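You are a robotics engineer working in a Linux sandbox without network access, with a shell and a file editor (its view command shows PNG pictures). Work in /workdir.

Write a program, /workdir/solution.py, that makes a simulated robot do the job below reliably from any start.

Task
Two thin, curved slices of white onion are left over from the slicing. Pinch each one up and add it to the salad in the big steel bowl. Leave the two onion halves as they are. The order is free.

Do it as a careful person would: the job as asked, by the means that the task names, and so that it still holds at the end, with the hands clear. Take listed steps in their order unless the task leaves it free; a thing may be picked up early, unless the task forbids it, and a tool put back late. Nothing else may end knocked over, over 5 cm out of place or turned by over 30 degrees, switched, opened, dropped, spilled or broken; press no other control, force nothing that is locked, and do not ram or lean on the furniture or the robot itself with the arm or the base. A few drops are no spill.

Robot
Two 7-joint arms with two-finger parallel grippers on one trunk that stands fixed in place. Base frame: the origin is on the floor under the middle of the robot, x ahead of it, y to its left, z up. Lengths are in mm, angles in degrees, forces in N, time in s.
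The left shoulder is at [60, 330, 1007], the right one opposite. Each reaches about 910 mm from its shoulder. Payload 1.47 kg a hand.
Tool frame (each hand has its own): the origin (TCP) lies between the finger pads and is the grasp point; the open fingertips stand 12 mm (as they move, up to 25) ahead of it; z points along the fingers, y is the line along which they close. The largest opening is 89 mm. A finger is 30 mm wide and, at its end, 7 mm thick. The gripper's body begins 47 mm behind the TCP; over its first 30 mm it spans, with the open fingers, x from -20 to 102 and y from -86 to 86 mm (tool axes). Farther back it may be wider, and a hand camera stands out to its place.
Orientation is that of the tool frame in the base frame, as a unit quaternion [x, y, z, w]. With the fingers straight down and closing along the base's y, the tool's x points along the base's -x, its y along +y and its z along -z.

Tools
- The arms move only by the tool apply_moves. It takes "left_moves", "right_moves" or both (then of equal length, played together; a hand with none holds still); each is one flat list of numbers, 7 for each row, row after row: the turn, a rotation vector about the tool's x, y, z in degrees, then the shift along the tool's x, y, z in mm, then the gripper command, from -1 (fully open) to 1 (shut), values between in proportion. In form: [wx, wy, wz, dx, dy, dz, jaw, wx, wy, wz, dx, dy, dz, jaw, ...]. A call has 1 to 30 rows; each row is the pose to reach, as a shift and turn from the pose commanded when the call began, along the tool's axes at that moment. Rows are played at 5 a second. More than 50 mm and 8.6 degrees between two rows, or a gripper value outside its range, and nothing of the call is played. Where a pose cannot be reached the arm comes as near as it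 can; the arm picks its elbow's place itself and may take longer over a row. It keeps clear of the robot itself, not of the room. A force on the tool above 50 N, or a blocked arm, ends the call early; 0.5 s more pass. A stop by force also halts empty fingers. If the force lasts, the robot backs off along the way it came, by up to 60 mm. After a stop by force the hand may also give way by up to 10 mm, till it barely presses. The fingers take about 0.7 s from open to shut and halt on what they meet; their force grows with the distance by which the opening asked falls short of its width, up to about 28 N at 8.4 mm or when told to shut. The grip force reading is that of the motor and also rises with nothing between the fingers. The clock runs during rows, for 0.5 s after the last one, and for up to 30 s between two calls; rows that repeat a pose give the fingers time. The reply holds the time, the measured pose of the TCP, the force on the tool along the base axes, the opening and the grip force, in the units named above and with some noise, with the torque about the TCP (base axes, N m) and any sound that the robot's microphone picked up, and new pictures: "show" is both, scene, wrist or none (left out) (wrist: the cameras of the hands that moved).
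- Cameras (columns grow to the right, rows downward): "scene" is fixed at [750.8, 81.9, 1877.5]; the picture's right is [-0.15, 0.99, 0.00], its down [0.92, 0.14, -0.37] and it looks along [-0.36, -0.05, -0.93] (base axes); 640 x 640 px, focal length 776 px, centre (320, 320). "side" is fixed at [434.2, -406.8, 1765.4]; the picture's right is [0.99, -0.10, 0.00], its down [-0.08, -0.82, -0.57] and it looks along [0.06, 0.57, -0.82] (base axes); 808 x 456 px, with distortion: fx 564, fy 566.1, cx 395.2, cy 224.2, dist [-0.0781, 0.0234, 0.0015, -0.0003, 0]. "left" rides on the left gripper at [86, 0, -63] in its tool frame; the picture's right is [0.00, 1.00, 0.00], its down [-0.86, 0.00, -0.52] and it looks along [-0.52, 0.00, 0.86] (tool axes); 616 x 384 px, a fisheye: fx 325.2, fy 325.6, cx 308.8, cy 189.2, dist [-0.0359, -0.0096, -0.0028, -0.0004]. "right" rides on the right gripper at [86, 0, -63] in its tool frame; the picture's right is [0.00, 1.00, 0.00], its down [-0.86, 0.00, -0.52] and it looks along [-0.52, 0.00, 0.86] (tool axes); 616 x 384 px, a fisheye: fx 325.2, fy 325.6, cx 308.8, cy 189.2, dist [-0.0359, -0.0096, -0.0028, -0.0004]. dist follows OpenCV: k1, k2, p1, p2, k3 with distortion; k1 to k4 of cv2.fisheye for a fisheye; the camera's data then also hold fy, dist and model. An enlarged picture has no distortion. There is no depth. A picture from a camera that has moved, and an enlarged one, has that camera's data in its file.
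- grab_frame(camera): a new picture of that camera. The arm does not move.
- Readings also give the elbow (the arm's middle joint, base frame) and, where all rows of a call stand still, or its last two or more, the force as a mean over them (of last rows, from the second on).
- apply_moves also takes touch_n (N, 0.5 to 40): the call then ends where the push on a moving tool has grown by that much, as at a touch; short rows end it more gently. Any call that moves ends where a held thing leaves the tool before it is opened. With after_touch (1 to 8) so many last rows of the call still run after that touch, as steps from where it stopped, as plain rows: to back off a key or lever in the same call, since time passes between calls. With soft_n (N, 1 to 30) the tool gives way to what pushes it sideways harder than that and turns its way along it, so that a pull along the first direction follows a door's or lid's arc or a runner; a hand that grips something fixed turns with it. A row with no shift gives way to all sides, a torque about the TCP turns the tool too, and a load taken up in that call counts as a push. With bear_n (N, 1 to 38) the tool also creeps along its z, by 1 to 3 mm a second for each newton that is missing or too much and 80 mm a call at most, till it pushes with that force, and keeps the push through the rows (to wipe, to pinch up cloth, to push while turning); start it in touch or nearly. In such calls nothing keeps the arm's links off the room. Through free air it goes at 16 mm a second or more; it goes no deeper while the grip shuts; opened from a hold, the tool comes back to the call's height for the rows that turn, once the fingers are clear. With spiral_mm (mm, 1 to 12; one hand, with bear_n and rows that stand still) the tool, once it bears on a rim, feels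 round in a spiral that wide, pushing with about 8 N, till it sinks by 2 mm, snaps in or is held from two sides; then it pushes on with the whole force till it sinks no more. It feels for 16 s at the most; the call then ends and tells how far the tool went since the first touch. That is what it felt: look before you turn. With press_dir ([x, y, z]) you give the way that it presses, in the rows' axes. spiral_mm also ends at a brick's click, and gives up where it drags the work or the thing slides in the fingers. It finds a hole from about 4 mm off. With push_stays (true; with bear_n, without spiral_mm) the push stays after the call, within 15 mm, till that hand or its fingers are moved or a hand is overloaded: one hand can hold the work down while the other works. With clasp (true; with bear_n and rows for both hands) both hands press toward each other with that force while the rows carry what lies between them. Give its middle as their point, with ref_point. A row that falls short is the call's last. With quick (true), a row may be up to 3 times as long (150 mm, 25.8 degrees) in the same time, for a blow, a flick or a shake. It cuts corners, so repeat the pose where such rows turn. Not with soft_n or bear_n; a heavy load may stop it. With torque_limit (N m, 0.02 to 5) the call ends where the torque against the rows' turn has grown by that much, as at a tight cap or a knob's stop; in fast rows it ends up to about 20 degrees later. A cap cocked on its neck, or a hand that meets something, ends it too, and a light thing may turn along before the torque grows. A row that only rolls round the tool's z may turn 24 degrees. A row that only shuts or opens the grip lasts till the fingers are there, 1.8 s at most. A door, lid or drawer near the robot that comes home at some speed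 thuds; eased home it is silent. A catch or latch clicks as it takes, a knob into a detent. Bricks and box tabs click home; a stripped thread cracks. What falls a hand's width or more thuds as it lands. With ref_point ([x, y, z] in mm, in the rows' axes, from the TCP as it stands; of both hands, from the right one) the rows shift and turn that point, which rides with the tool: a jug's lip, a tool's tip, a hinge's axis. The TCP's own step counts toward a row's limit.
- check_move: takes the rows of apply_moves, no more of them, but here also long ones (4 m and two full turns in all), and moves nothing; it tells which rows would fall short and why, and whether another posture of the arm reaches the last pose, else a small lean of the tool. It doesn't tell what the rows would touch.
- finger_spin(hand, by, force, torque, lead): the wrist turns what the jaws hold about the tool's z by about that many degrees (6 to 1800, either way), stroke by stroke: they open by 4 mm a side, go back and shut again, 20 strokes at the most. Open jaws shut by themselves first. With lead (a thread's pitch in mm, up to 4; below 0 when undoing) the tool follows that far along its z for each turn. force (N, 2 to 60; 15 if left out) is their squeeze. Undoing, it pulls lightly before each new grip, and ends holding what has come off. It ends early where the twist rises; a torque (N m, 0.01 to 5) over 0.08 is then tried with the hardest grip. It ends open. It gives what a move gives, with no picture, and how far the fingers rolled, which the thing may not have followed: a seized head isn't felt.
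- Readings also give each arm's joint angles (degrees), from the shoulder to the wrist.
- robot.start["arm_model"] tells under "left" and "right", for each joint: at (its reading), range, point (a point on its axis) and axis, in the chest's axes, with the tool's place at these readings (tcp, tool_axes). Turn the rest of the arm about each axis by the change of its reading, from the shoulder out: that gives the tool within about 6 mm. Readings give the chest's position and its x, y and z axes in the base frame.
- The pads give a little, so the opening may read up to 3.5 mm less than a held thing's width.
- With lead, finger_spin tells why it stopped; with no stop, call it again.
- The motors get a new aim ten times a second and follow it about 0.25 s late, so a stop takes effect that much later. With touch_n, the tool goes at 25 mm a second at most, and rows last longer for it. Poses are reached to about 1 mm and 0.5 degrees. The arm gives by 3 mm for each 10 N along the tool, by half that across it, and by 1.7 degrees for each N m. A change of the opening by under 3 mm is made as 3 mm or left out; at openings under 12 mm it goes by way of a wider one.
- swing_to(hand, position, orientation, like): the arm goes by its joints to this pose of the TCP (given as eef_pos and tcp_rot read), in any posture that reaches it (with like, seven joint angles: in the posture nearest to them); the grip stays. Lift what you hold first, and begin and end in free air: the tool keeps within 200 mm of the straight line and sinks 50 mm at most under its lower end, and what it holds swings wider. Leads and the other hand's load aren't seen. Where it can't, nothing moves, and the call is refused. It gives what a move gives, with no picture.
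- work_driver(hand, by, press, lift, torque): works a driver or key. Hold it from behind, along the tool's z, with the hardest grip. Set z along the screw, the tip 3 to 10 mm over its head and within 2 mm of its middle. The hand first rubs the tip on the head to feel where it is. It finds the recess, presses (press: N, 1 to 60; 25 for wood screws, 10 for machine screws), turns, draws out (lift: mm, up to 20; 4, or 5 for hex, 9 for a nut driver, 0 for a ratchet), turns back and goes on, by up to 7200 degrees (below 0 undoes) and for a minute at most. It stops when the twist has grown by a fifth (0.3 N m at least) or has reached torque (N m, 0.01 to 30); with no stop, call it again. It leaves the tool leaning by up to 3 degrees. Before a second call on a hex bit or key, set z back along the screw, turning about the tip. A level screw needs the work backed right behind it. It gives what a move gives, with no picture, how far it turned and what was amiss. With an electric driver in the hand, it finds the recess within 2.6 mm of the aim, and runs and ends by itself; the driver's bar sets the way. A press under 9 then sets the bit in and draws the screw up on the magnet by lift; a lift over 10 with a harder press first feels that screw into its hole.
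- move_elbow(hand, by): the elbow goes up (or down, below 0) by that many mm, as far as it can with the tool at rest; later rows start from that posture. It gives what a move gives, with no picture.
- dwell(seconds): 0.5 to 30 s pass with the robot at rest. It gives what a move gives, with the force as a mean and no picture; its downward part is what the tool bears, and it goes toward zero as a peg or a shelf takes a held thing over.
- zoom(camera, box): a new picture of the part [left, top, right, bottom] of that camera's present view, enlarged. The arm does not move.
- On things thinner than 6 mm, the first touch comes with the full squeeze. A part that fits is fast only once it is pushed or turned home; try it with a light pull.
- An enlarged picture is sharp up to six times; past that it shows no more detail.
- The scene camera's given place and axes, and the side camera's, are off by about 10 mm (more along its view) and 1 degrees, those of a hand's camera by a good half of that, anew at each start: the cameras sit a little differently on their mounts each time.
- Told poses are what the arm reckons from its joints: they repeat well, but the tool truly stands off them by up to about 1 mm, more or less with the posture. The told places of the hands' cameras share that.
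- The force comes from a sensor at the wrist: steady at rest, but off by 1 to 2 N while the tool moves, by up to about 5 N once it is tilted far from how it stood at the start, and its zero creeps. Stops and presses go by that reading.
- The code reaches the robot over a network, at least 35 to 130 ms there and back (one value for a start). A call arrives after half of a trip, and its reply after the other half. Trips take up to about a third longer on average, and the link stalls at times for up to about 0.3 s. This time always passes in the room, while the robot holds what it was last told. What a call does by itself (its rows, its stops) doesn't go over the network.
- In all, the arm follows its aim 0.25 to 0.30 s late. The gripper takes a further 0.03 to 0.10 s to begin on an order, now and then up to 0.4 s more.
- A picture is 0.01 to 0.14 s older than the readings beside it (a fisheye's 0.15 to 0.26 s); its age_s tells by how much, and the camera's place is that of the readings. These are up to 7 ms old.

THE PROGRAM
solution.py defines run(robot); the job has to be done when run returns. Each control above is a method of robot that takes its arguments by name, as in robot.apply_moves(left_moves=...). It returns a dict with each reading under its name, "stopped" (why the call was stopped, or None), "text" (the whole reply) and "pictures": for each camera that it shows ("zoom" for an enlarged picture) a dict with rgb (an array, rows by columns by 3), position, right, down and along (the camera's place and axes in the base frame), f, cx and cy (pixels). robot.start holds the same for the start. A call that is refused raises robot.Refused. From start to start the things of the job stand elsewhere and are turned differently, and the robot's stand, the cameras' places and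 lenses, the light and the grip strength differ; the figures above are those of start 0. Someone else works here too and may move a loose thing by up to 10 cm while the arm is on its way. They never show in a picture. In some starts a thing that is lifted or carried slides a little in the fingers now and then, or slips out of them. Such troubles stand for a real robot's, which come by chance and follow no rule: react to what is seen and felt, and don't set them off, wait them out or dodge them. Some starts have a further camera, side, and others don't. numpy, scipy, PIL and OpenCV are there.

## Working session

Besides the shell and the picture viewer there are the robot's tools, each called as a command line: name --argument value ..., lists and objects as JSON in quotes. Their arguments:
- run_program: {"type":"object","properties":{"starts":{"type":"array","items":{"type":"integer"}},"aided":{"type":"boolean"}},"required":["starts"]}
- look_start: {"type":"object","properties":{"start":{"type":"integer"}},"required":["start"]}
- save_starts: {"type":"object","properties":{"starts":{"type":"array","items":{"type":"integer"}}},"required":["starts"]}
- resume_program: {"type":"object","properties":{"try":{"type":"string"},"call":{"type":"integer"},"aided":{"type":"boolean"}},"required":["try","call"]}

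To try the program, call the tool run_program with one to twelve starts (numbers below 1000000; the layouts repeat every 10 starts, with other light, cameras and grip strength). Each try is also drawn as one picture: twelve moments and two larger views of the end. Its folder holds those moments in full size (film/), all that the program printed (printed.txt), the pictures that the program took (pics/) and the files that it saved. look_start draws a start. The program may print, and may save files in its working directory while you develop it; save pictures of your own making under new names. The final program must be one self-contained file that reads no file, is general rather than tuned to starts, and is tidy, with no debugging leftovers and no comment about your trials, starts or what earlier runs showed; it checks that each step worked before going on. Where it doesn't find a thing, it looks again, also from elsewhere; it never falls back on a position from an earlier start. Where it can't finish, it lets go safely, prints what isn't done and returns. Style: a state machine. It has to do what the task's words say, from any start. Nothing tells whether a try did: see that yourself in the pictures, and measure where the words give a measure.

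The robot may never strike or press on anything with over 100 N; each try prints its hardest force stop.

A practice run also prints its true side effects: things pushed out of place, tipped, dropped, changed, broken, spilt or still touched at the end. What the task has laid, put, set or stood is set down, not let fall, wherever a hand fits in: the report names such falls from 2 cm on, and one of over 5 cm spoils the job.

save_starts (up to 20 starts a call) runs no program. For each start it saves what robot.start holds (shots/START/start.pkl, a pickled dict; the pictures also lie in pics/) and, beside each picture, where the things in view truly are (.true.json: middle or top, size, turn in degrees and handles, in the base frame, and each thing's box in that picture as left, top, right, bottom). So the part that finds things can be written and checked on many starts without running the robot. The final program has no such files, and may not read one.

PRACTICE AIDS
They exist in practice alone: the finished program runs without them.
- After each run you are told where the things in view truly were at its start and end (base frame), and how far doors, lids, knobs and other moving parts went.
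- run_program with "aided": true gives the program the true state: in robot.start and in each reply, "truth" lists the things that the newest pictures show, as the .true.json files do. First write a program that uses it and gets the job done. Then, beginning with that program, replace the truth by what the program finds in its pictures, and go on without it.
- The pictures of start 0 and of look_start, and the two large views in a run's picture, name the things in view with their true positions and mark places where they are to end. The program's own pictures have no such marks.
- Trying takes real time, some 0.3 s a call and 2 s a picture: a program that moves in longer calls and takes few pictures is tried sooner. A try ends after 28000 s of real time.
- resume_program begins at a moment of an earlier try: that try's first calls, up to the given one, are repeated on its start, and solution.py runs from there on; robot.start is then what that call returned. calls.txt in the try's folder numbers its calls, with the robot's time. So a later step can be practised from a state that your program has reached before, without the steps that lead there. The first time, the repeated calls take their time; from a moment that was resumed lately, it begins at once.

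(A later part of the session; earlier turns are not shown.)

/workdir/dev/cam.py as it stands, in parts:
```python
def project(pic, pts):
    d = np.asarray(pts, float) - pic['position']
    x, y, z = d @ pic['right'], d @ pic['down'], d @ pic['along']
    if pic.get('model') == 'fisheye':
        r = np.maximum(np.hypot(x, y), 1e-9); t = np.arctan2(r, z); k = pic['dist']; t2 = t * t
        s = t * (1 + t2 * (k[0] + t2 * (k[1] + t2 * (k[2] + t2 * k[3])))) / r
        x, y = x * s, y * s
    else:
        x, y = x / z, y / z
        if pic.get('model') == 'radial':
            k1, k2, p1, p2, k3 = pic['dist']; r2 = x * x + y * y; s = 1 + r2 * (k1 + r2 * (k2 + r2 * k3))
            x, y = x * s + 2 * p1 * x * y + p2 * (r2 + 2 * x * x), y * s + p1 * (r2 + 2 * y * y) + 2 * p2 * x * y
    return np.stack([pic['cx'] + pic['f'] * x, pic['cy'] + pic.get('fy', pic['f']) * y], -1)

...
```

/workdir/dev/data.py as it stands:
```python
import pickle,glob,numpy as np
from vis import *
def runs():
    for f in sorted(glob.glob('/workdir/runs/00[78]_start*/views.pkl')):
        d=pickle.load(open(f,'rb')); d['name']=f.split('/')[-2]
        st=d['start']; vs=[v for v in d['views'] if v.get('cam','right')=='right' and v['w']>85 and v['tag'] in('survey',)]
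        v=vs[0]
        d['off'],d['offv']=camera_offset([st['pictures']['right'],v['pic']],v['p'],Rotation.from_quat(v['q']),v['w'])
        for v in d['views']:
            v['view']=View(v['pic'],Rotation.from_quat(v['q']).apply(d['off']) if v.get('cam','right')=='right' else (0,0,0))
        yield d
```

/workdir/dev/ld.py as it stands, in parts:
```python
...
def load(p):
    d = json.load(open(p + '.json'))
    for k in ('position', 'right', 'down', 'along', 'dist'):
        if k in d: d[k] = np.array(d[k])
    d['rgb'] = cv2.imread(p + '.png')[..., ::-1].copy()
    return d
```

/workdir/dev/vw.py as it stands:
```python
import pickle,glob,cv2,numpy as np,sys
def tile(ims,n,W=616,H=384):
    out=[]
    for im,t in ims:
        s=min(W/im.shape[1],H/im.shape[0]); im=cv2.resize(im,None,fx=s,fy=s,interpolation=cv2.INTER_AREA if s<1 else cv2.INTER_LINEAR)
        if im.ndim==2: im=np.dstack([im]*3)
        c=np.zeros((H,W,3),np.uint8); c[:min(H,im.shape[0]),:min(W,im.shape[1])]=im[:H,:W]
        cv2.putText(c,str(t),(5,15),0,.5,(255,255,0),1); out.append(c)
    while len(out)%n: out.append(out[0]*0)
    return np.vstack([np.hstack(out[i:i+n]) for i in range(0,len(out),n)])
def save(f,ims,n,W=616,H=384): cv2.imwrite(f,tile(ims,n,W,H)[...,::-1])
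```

```bash
cd /workdir/dev; cat > vis.py <<'E'
from collections import namedtuple
from functools import cached_property

import cv2
import numpy as np
from scipy.ndimage import binary_fill_holes, maximum_filter
from scipy.spatial.transform import Rotation

# Lengths are in mm, angles in degrees, forces in N.
SLICE_COUNT = 2
SLICE_HEIGHT = 4.0
ARC_RADIUS, ARC_HALF_ANGLE = 42.0, 47.0     # a slice's middle line
BOWL_RADIUS, BOWL_HEIGHT = 139.0, 98.0
SALAD_RADIUS, SALAD_HEIGHT = 80.0, 38.0
FULL_OPENING = 89.0
WORK_AREA = (600.0, 0.0), 420.0             # middle and half side of the square searched

Slice = namedtuple('Slice', 'middle heading')   # heading: the way that it bulges


# ---------------------------------------------------------------- geometry

def unit(angle):
    a = np.radians(angle)
    return np.stack([np.cos(a), np.sin(a)], -1)


def bearing(vector):
    return np.degrees(np.arctan2(vector[1], vector[0]))


def wrapped(angle):
    return (angle + 180) % 360 - 180


def distance(a, b):
    return np.linalg.norm(np.subtract(a, b), axis=-1)


def at_height(xy, z):
    xy = np.asarray(xy, float)
    return np.concatenate([xy, np.full(xy.shape[:-1] + (1,), float(z))], -1)


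def lattice(*axes):
    return np.stack(np.meshgrid(*axes, indexing='ij'), -1)


def square(middle, half, cell):
    span = np.arange(-half, half + cell, cell)
    return lattice(span, span) + middle


def disc(diameter):
    return cv2.getStructuringElement(cv2.MORPH_ELLIPSE, (int(diameter) | 1,) * 2)


def climb(score, start, reach, rounds):
    """Maximise score, which rates many trial rows at once, on ever finer grids."""
    best, reach = np.array(start, float), np.array(reach, float)
    steps = lattice(*[np.linspace(-1, 1, 9)] * len(best)).reshape(-1, len(best))
    for _ in range(rounds):
        trials = best + steps * reach
        values = score(trials)
        best, reach = trials[np.argmax(values)], reach / 3
    return best, np.max(values)


def tip_length(opening):
    """How far the fingertips stand ahead of the TCP."""
    return float(np.interp(opening, [12, 30, 40, 60, 89], [24.6, 24.1, 23.5, 20.3, 11.7]))


# ---------------------------------------------------------------- seeing

class View:
    """A picture that is read at points of the base frame."""

    def __init__(self, picture, shift=(0, 0, 0)):
        self.picture = picture
        self.rgb = np.asarray(picture['rgb'], np.float32)
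        self.origin = np.add(picture['position'], shift)
        self.axes = np.array([picture['right'], picture['down'], picture['along']])

    def pixels(self, points):
        p = self.picture
        x, y, z = np.moveaxis((points - self.origin) @ self.axes.T, -1, 0)
        r = np.maximum(np.hypot(x, y), 1e-9)
        angle = np.arctan2(r, z)
        if p.get('model') == 'fisheye':
            radius = angle * np.polyval([*p['dist'][::-1], 1], angle ** 2)
        else:
            k1, k2 = p.get('dist', (0, 0))[:2]
            radius = np.tan(angle) * np.polyval([k2, k1, 1], np.tan(angle) ** 2)
        scale = np.where(angle < 1, radius / r, np.nan)
        return p['cx'] + p['f'] * x * scale, p['cy'] + p.get('fy', p['f']) * y * scale

    def sample(self, image, points):
        """The image's values at a 2-D array of points; NaN outside of the picture."""
        u, v = (np.nan_to_num(c, nan=-9).astype(np.float32) for c in self.pixels(points))
        return cv2.remap(image, u, v, cv2.INTER_LINEAR, borderValue=(np.nan,) * 3)

    @cached_property
    def smooth(self):
        return cv2.GaussianBlur(self.rgb, None, .7)

    @cached_property
    def brightness(self):
        """Log of green, in which onion outshines mat and counter; NaN at the black fingers."""
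        peak = self.smooth.max(-1)
        black = (peak < .42 * np.percentile(peak, 75)).astype(np.uint8)
        black = cv2.dilate(cv2.morphologyEx(black, cv2.MORPH_OPEN, disc(5)), disc(5))
        return np.where(black, np.nan, np.log(self.smooth[..., 1] + 60)).astype(np.float32)

    @cached_property
    def red(self):
        r, g, b = np.moveaxis(self.smooth, -1, 0)
        return (r > 1.65 * np.maximum(g, b)) & (r > 70)

    @cached_property
    def green(self):
        r, g, b = np.moveaxis(self.smooth, -1, 0)
        return (g > 1.03 * r) & (g > 1.5 * b + 8)


def finger_outline(opening):
    """Points on the fingers' edges that the hand camera sees, and the outward directions there."""
    half, tip = opening / 2, tip_length(opening)
    edge = [((15, half + 7, tip - d), (0, 1, 0)) for d in np.linspace(2, 18, 8)]
    edge += [((15, half + d, tip), (0, 0, 1)) for d in np.linspace(2.5, 6, 8)]
    edge += [((d, half, tip - 1), (0, -.7, .7)) for d in np.linspace(-13, 13, 8)]
    edge += [((-15, half, tip - d), (-.7, -.7, 0)) for d in np.linspace(3, 18, 8)]
    edge = np.concatenate([edge, np.multiply(edge, (1, -1, 1))])
    return edge[:, 0], edge[:, 1]


def camera_offset(pictures, position, rotation, opening):
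    """The shift of the hand camera (tool axes) that puts the fingers where its pictures show them."""
    view = View(pictures[-1])
    light = np.log(np.max([View(p).rgb[..., 0] for p in pictures], 0) + 30)
    points, normals = finger_outline(opening)
    points, normals = position + rotation.apply(points), rotation.apply(normals)

    def contrast(offsets, image, gap):
        moved = points - rotation.apply(offsets)[:, None]
        step = view.sample(image, moved + gap * normals) - view.sample(image, moved - gap * normals)
        return np.nan_to_num(step).mean(1)

    coarse, fine = (cv2.GaussianBlur(light, None, blur) for blur in (3, 1))
    offset, _ = climb(lambda o: contrast(o, coarse, 2), (0, 0, 0), (10, 10, 10), 2)
    return climb(lambda o: contrast(o, fine, .7), offset, (2, 2, 2), 3)


def half_width(along):
    """Half of a slice's width; along runs from -1 at one tip to 1 at the other."""
    return np.maximum(4.15 - 2.7 * along ** 2, 1.2)


def arc_points(arcs, along, outward, z):
    """Points on or beside slices, each given as its arc's centre and its heading."""
    arcs = np.atleast_2d(arcs)[:, None]
    ray = unit(arcs[..., 2] + along * ARC_HALF_ANGLE)
    return at_height(arcs[..., :2] + ray * (ARC_RADIUS + outward)[:, None], z)


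def slice_kernel(heading, cell):
    xy = square((0, 0), 42, cell)
    x, y = xy @ unit(heading) + ARC_RADIUS, xy @ unit(heading + 90)
    along = bearing((x, y)) / ARC_HALF_ANGLE
    off = np.maximum(abs(np.hypot(x, y) - ARC_RADIUS) - half_width(along), (abs(along) - 1) * 34)
    inside, around = off < 0, (off > 1.5) & (off < 6)
    return (inside / inside.sum() - around / around.sum()).astype(np.float32)


def crescents(view, middle, half, z, least, cell=1.5):
    """Thin bright crescents in a square of the plane z, as (match, arc), the best first."""
    xy = square(middle, half, cell)
    top = view.sample(view.brightness, at_height(xy, z))
    near = disc(15 / cell)
    ground = cv2.morphologyEx(np.nan_to_num(top, nan=9), cv2.MORPH_OPEN, near)
    ridge = np.nan_to_num(top - ground).clip(0)
    ridge /= np.maximum(cv2.dilate(ridge, near), .08)
    headings = np.arange(0, 360, 12)
    match = np.array([cv2.filter2D(ridge, -1, slice_kernel(h, cell), borderType=cv2.BORDER_CONSTANT)
                      for h in headings])
    best, heading = match.max(0), headings[match.argmax(0)]
    peaks = (best == maximum_filter(best, int(18 / cell))) & (best > least)
    arcs = np.c_[xy[peaks] - ARC_RADIUS * unit(heading[peaks]), heading[peaks]]
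    return sorted(zip(best[peaks], arcs), key=lambda found: -found[0])


def fit_arc(view, arc, z):
    """Move a slice's outline to where the picture steps from bright to dark."""
    along, side = np.tile(np.linspace(-.9, .9, 19), 2), np.repeat([-1, 1], 19)
    ends = np.outer([-1, 1], np.linspace(.8, .98, 4)).ravel()
    inner = np.r_[along, ends], np.r_[side * (half_width(along) - 1), 0 * ends]
    outer = np.r_[along, ends + .25 * np.sign(ends)], np.r_[side * (half_width(along) + 1.3), 0 * ends]

    def contrast(arcs):
        step = (view.sample(view.brightness, arc_points(arcs, *inner, z))
                - view.sample(view.brightness, arc_points(arcs, *outer, z)))
        return np.nan_to_num(step / np.sqrt(abs(step) + .03)).mean(1)

    return climb(contrast, arc, (6, 6, 16), 3)[0]


def features(view, arc, z):
    along = np.linspace(-.85, .85, 18)
    def strip(image, outward):
        return view.sample(image, arc_points(arc, along, outward, z))[0]
    core = strip(view.brightness, 0 * along)
    sides = np.array([strip(view.brightness, s * (half_width(along) + 3)) for s in (-1, 1)])
    cover = np.mean((core - sides > .02).all(0))
    flanks = np.log([strip(view.smooth, s * (half_width(along) + 7)) + 30 for s in (-1, 1)])
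    hue = flanks - flanks.mean(-1, keepdims=True)
    alike = np.mean((abs(hue[0] - hue[1]).max(-1) < .08) & (abs(flanks[0] - flanks[1]).max(-1) < .3))
    r, g, b = np.median(np.nan_to_num(strip(view.smooth, 0 * along)), 0)
    return dict(cover=cover, alike=alike, rgb=(r, g, b), even=np.nanstd(core), step=np.nanmedian((core - sides).min(0)))


def find_bowl(view, table, cell=3.0):
    """The middle of the salad: a round patch of red and green with bare steel around it."""
    xy = square(*WORK_AREA, cell)
    plane = at_height(xy, table + SALAD_HEIGHT)
    red, green = (view.sample(mask.astype(np.float32), plane) > .5 for mask in (view.red, view.green))
    food = cv2.morphologyEx((red | green).astype(np.uint8), cv2.MORPH_CLOSE, disc(15 / cell))
    food = cv2.morphologyEx(binary_fill_holes(food).astype(np.uint8), cv2.MORPH_OPEN, disc(21 / cell))
    count, labels = cv2.connectedComponents(food)
    patch = max((labels == k for k in range(1, count)), default=None,
                key=lambda p: min(green[p].sum(), red[p].sum()))
    if patch is None:
        return None
    share = patch.sum() * cell ** 2 / (np.pi * SALAD_RADIUS ** 2)
    middle, radius = cv2.minEnclosingCircle(xy[patch].astype(np.float32))
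    return np.array(middle), radius, share, green[patch].mean(), red[patch].mean(), xy[patch].mean(0)
E
cat > items.py <<'E'
from data import *
import json,warnings; warnings.simplefilter('ignore')
def items():
    for d in runs():
        A={}
        for v in d['views']:
            for t in v['truth']:
                if t['name']=='slice of onion': A[tuple(np.round(np.array(t['centre'][:2])/8))]=t['centre']
        for v in d['views']:
            if v['tag']=='hand': continue
            B=[t['centre'] for t in v['truth']+d['start']['truth'] if t['name']=='big steel salad bowl'][0]
            yield d['name'][2:]+v['tag']+v.get('cam','right'),v['view'],list(A.values()),B
    for n in range(20):
        st=pickle.load(open(f'/workdir/shots/{n}/start.pkl','rb'))
        th=json.load(open(f'/workdir/shots/{n}/pics/000_scene.true.json'))['things']
        T=[t['centre'] for t in th if t['name']=='slice of onion']; B=[t['centre'] for t in th if t['name']=='big steel salad bowl'][0]
        for k,p in st['pictures'].items(): yield f'shot{n}{k}',View(p),T,B
E
cat > t3.py <<'E'
from items import *
from multiprocessing import Pool
cv2.setNumThreads(1)
def job(it):
    name,view,T,B=it; out=[]; z=884.5
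    for m,pose in crescents(view,*WORK_AREA,z,.42)[:15]:
        pose=fit_arc(view,pose,z); mid=pose[:2]+38*unit(pose[2])
        f=features(view,pose,z); f.update(name=name,m=m,mid=mid,pose=pose,pos=any(np.hypot(*(mid-t[:2]))<32 for t in T),dist=np.linalg.norm(at_height(mid,z)-view.origin))
        g=np.arange(-50,50,.8); f['im']=np.nan_to_num(view.sample(view.rgb,at_height(lattice(g,g)+mid,z))).astype(np.uint8)
        out.append(f)
    return out,(name,find_bowl(view,880),B)
R=Pool(2).map(job,list(items()))
pickle.dump([f for r in R for f in r[0]],open('/tmp/feat.pkl','wb')); pickle.dump([r[1] for r in R],open('/tmp/bowl.pkl','wb'))
E
time python3 t3.py; cat > t4.py <<'E'
import pickle,numpy as np
from vw import save
np.set_printoptions(precision=2,suppress=True,linewidth=200)
F=pickle.load(open('/tmp/feat.pkl','rb'))
P=[f for f in F if f['pos']]; N=[f for f in F if not f['pos']]
print(len(P),len(N))
for f in F: f['gr']=f['rgb'][1]/(f['rgb'][0]+1); f['bg']=f['rgb'][2]/(f['rgb'][1]+1)
for k in ('m','cover','alike','step','even','gr','bg'):
    print(k,np.nanpercentile([f[k] for f in P],[0,2,5,10,50,90,95,100]),np.nanpercentile([f[k] for f in N],[0,50,90,99,100]))
for f in F: f['q']=f['m']+.15*f['alike']+.2*f['cover']
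N.sort(key=lambda f:-f['q']); P.sort(key=lambda f:f['q'])
save('/workdir/v/a.png',[(f['im'],'%.2f %.2f %.1f'%(f['q'],f['m'],f['alike'])) for f in N[:24]+P[10:70]],12,130,130)
B=pickle.load(open('/tmp/bowl.pkl','rb'))
for kind in ('surveyright','lookright','scene','side','left','right'):
    rows=np.array([[*(b[0]-T[:2]),*(b[5]-T[:2]),*b[1:5]] for n,b,T in B if b and n.endswith(kind) and ('shot' in n or kind.endswith('right') and kind!='right')])
    print(kind,len(rows)); print(np.percentile(rows,[0,10,50,90,100],axis=0))
E
python3 t4.py
```

```text
407 1561
m [0.43 0.5  0.58 0.66 0.77 0.85 0.87 0.89] [0.42 0.48 0.55 0.63 0.88]
cover [0.33 0.56 0.72 0.83 1.   1.   1.   1.  ] [0.   0.72 0.94 1.   1.  ]
alike [0.   0.11 0.22 0.33 0.78 1.   1.   1.  ] [0.   0.22 0.83 1.   1.  ]
step [0.02 0.12 0.17 0.2  0.55 1.03 1.08 1.12] [-0.13  0.1   0.25  0.52  1.05]
even [0.   0.   0.01 0.01 0.02 0.07 0.08 0.18] [0.   0.06 0.12 0.2  0.33]
gr [0.76 0.8  0.83 0.87 0.95 1.   1.02 1.13] [0.33 0.98 1.03 1.12 1.17]
bg [0.77 0.8  0.81 0.82 0.88 0.99 1.   1.02] [0.52 0.98 1.02 1.08 1.13]
surveyright 16
[[-14.16 -15.52 -12.95 -16.68  85.06   0.56   0.14   0.51]
 [-11.4  -11.76  -7.61 -13.98  85.56   0.8    0.15   0.53]
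 [ -0.1    0.52   5.76  -4.8   92.29   1.04   0.19   0.6 ]
 [ 18.25  10.32  22.28   6.   102.34   1.17   0.23   0.65]
 [ 24.    18.44  37.46  10.22 103.33   1.23   0.24   0.71]]
lookright 64
[[ -38.   -310.08  -38.24 -314.82    9.49    0.01    0.      0.49]
 [ -20.38 -275.05  -18.13 -278.38   42.43    0.14    0.      0.73]
 [ 230.12 -208.75  215.35 -203.29  124.97    1.14    0.      0.94]
 [ 271.32   24.1   264.35   24.3   180.65    2.62    0.1     0.99]
 [ 304.5    61.    299.74   61.    192.97    3.3     0.36    1.  ]]
scene 20
[[-36.8  -31.86 -24.71 -33.01  92.23   0.99   0.17   0.5 ]
 [-24.77 -18.01 -24.09 -17.36  94.02   1.13   0.2    0.52]
 [ -6.15  -2.75  -5.44  -3.6   96.06   1.19   0.23   0.57]
 [  8.43  15.79  12.01  16.36  97.44   1.23   0.26   0.61]
 [ 21.5   24.19  21.88  19.15  99.35   1.26   0.26   0.62]]
side 20
[[-19.91 -27.43 -26.74 -19.82  47.91   0.14   0.05   0.4 ]
 [-12.93 -14.47 -10.13 -12.95  84.88   0.74   0.07   0.56]
 [ -1.12  -2.97  -1.89   5.34  94.33   1.03   0.17   0.64]
 [  5.1   19.88   9.97  23.1  102.67   1.19   0.22   0.76]
 [  6.69  33.17  15.75  29.35 104.46   1.27   0.45   0.83]]
left 20
[[-22.8  -16.36 -23.65 -14.29  91.41   0.88   0.15   0.35]
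 [-14.06  -9.57 -17.13  -9.66  92.02   1.     0.16   0.45]
 [ -3.47  -0.15  -4.67   0.67  94.78   1.08   0.2    0.52]
 [ 10.54  13.77   6.71  12.33  99.06   1.2    0.22   0.59]
 [ 13.    16.77  11.11  12.74 101.04   1.23   0.24   0.62]]
right 20
[[-17.52 -11.16 -17.37 -12.43  82.99   0.63   0.12   0.48]
 [-14.2   -5.08 -13.17  -8.25  88.52   0.96   0.14   0.53]
 [ -1.21   4.15  -3.18   0.8   93.52   1.08   0.18   0.6 ]
 [ 11.16  16.65   7.2    9.42 104.63   1.18   0.21   0.64]
 [ 24.93  20.49  26.77  21.62 104.91   1.21   0.3    0.65]]
real	1m10.609s
user	2m10.371s
sys	0m6.260s
```

View /workdir/v/a.png

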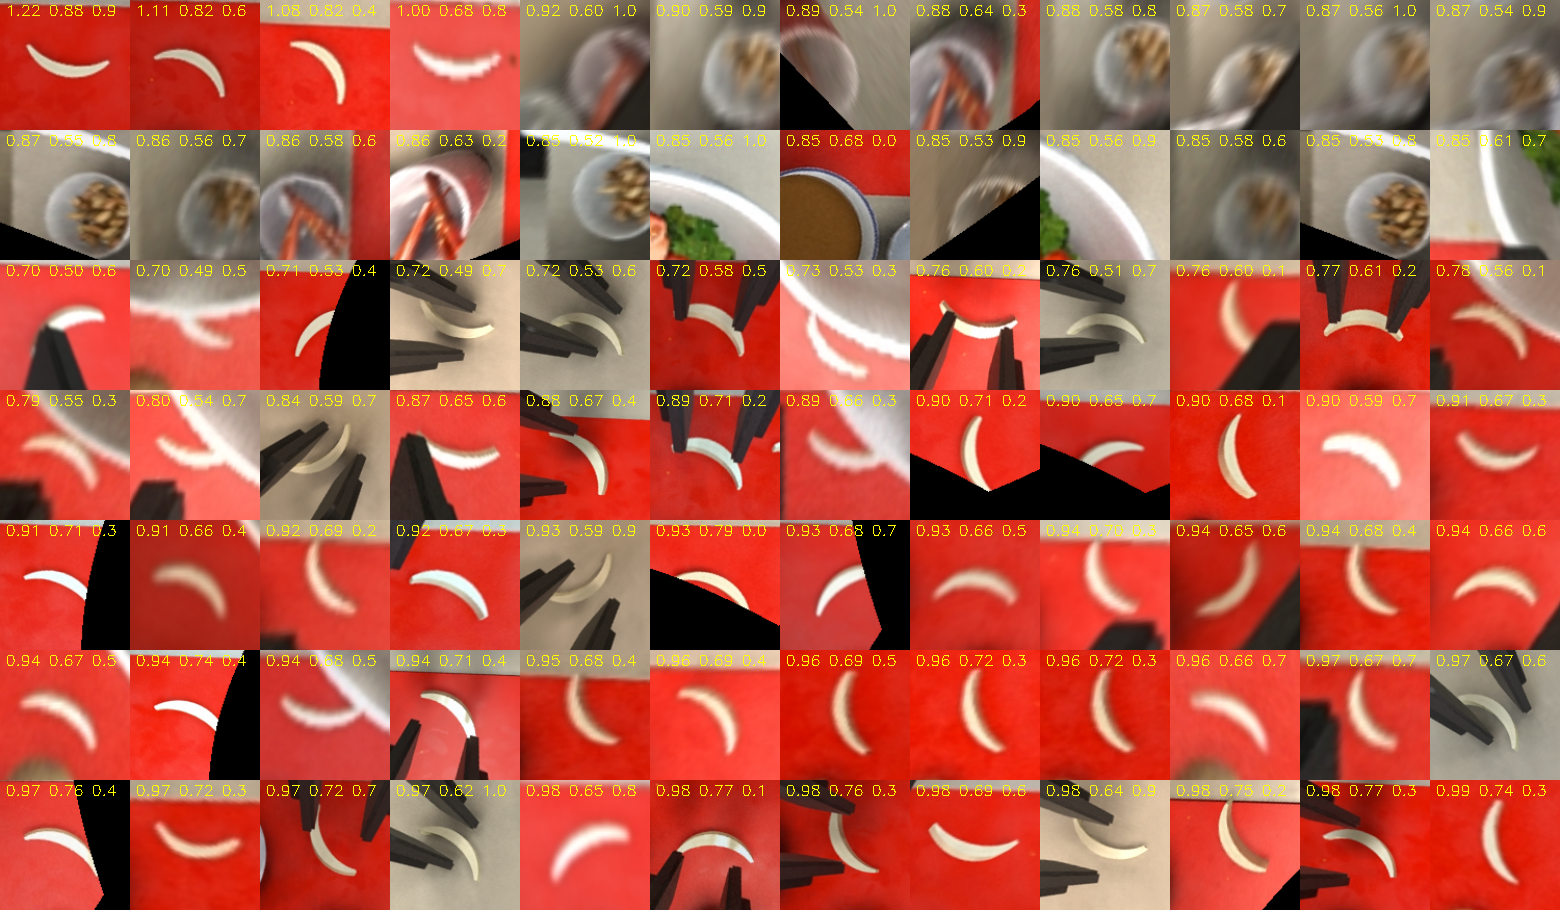

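```bash
cd /workdir/dev; python3 - <<'E'
s=open('vis.py').read()
i=s.index('def features'); 
s=s[:i]+'''def find_slices(view, middle, half, table, least):
    """The slices lying in a square of the table, the clearest first."""
    z = table + SLICE_HEIGHT
    arcs = [fit_arc(view, arc, z) for _, arc in crescents(view, middle, half, z, least)[:6]]
    return [Slice(arc[:2] + ARC_RADIUS * unit(arc[2]), arc[2]) for arc in arcs]


def find_salad(view, table, cell=3.0):
    """The middle of the round patch of red and green food, or None."""
    xy = square(*WORK_AREA, cell)
    plane = at_height(xy, table + SALAD_HEIGHT)
    red, green = (view.sample(mask.astype(np.float32), plane) > .5 for mask in (view.red, view.green))
    food = cv2.morphologyEx((red | green).astype(np.uint8), cv2.MORPH_CLOSE, disc(15 / cell))
    food = cv2.morphologyEx(binary_fill_holes(food).astype(np.uint8), cv2.MORPH_OPEN, disc(21 / cell))
    count, labels = cv2.connectedComponents(food)
    for patch in (labels == k for k in range(1, count)):
        share = patch.sum() * cell ** 2 / (np.pi * SALAD_RADIUS ** 2)
        if .55 < share < 1.4 and green[patch].mean() > .05 and red[patch].mean() > .2:
            return np.array(cv2.minEnclosingCircle(xy[patch].astype(np.float32))[0])
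    return None


def find_bowl(view, table):
    """The middle of the bowl's rim around the salad, or None."""
    salad = find_salad(view, table)
    if salad is None:
        return None
    rays = unit(np.arange(0, 360, 3))

    def edge(middles):
        inner, outer = (view.sample(view.brightness, at_height(middles[:, None] + rays * r, table + BOWL_HEIGHT))
                        for r in (BOWL_RADIUS - 2.5, BOWL_RADIUS + 2.5))
        return np.nan_to_num(inner - outer).clip(-.05, .25).mean(1)

    trials = square(salad, 30, 2).reshape(-1, 2)
    return trials[np.argmax(edge(trials))]
'''
s=s.replace("SALAD_RADIUS, SALAD_HEIGHT = 80.0, 38.0","SALAD_RADIUS, SALAD_HEIGHT = 85.0, 42.0")
open('vis.py','w').write(s)
E
cat > t5.py <<'E'
from items import *
from vw import save
np.set_printoptions(precision=1,suppress=True,linewidth=200)
res={};ims=[]
for name,view,T,B in items():
    b=find_bowl(view,880); kind=name.lstrip('0123456789_startho') if 0 else ''.join(c for c in name if not c.isdigit())
    res.setdefault(kind,[]).append(None if b is None else np.hypot(*(b-B[:2])))
    if b is not None and ('survey' in name or 'shot1' in name and 'left' in name) :
        im=np.nan_to_num(view.sample(view.rgb,at_height(square(B[:2],180,1.2),978))).astype(np.uint8).copy()
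        cv2.circle(im,(int((b[1]-B[1]+180)/1.2),int((b[0]-B[0]+180)/1.2)),int(139/1.2),(0,255,255),1); ims.append((im,name))
for k,v in res.items(): print(k,sum(x is None for x in v),np.sort([x for x in v if x is not None]))
save('/workdir/v/a.png',ims[:24],6,300,300)
E
python3 t5.py
```

```text
_startsurveyright 1 [2.1 2.1 2.8 3.1 3.2 3.5 3.6 3.8 4.  4.1 4.8 5.  5.7 7.  7.1]
_startlookright 64 []
_starthoverright 38 []
_startfarscene 0 [ 0.8  6.   9.7 10.5 16.8 17.4 18.7 19.  21.3 21.9]
_startzoomscene 10 []
_startfarside 1 [ 5.8  5.9  9.7 11.7 13.1 15.3 17.7 19.9 23.4]
_startzoomside 8 [21.7 24.5]
shotscene 0 [ 0.8  6.   7.6  9.7  9.9 10.5 14.7 15.3 15.6 16.  16.5 16.7 17.  18.7 20.5 21.3 23.3 23.4 28.6 36.8]
shotright 0 [ 2.8  3.   4.   4.4  4.7  4.9  5.1  6.7  7.   7.1  7.2  7.5  7.6  7.9  8.5 10.  10.8 12.5 12.9 17.4]
shotleft 0 [ 1.3  3.4  3.5  3.9  4.1  4.6  5.5  5.5  6.2  6.4  7.1  8.7  9.9 10.6 11.3 11.7 13.3 13.7 15.8 16.5]
shotside 2 [ 0.5  1.   1.8  4.   4.4  5.8  5.9  5.9  6.1  9.7  9.9 10.8 12.1 12.3 16.8 17.8 18.1 23.4]
```

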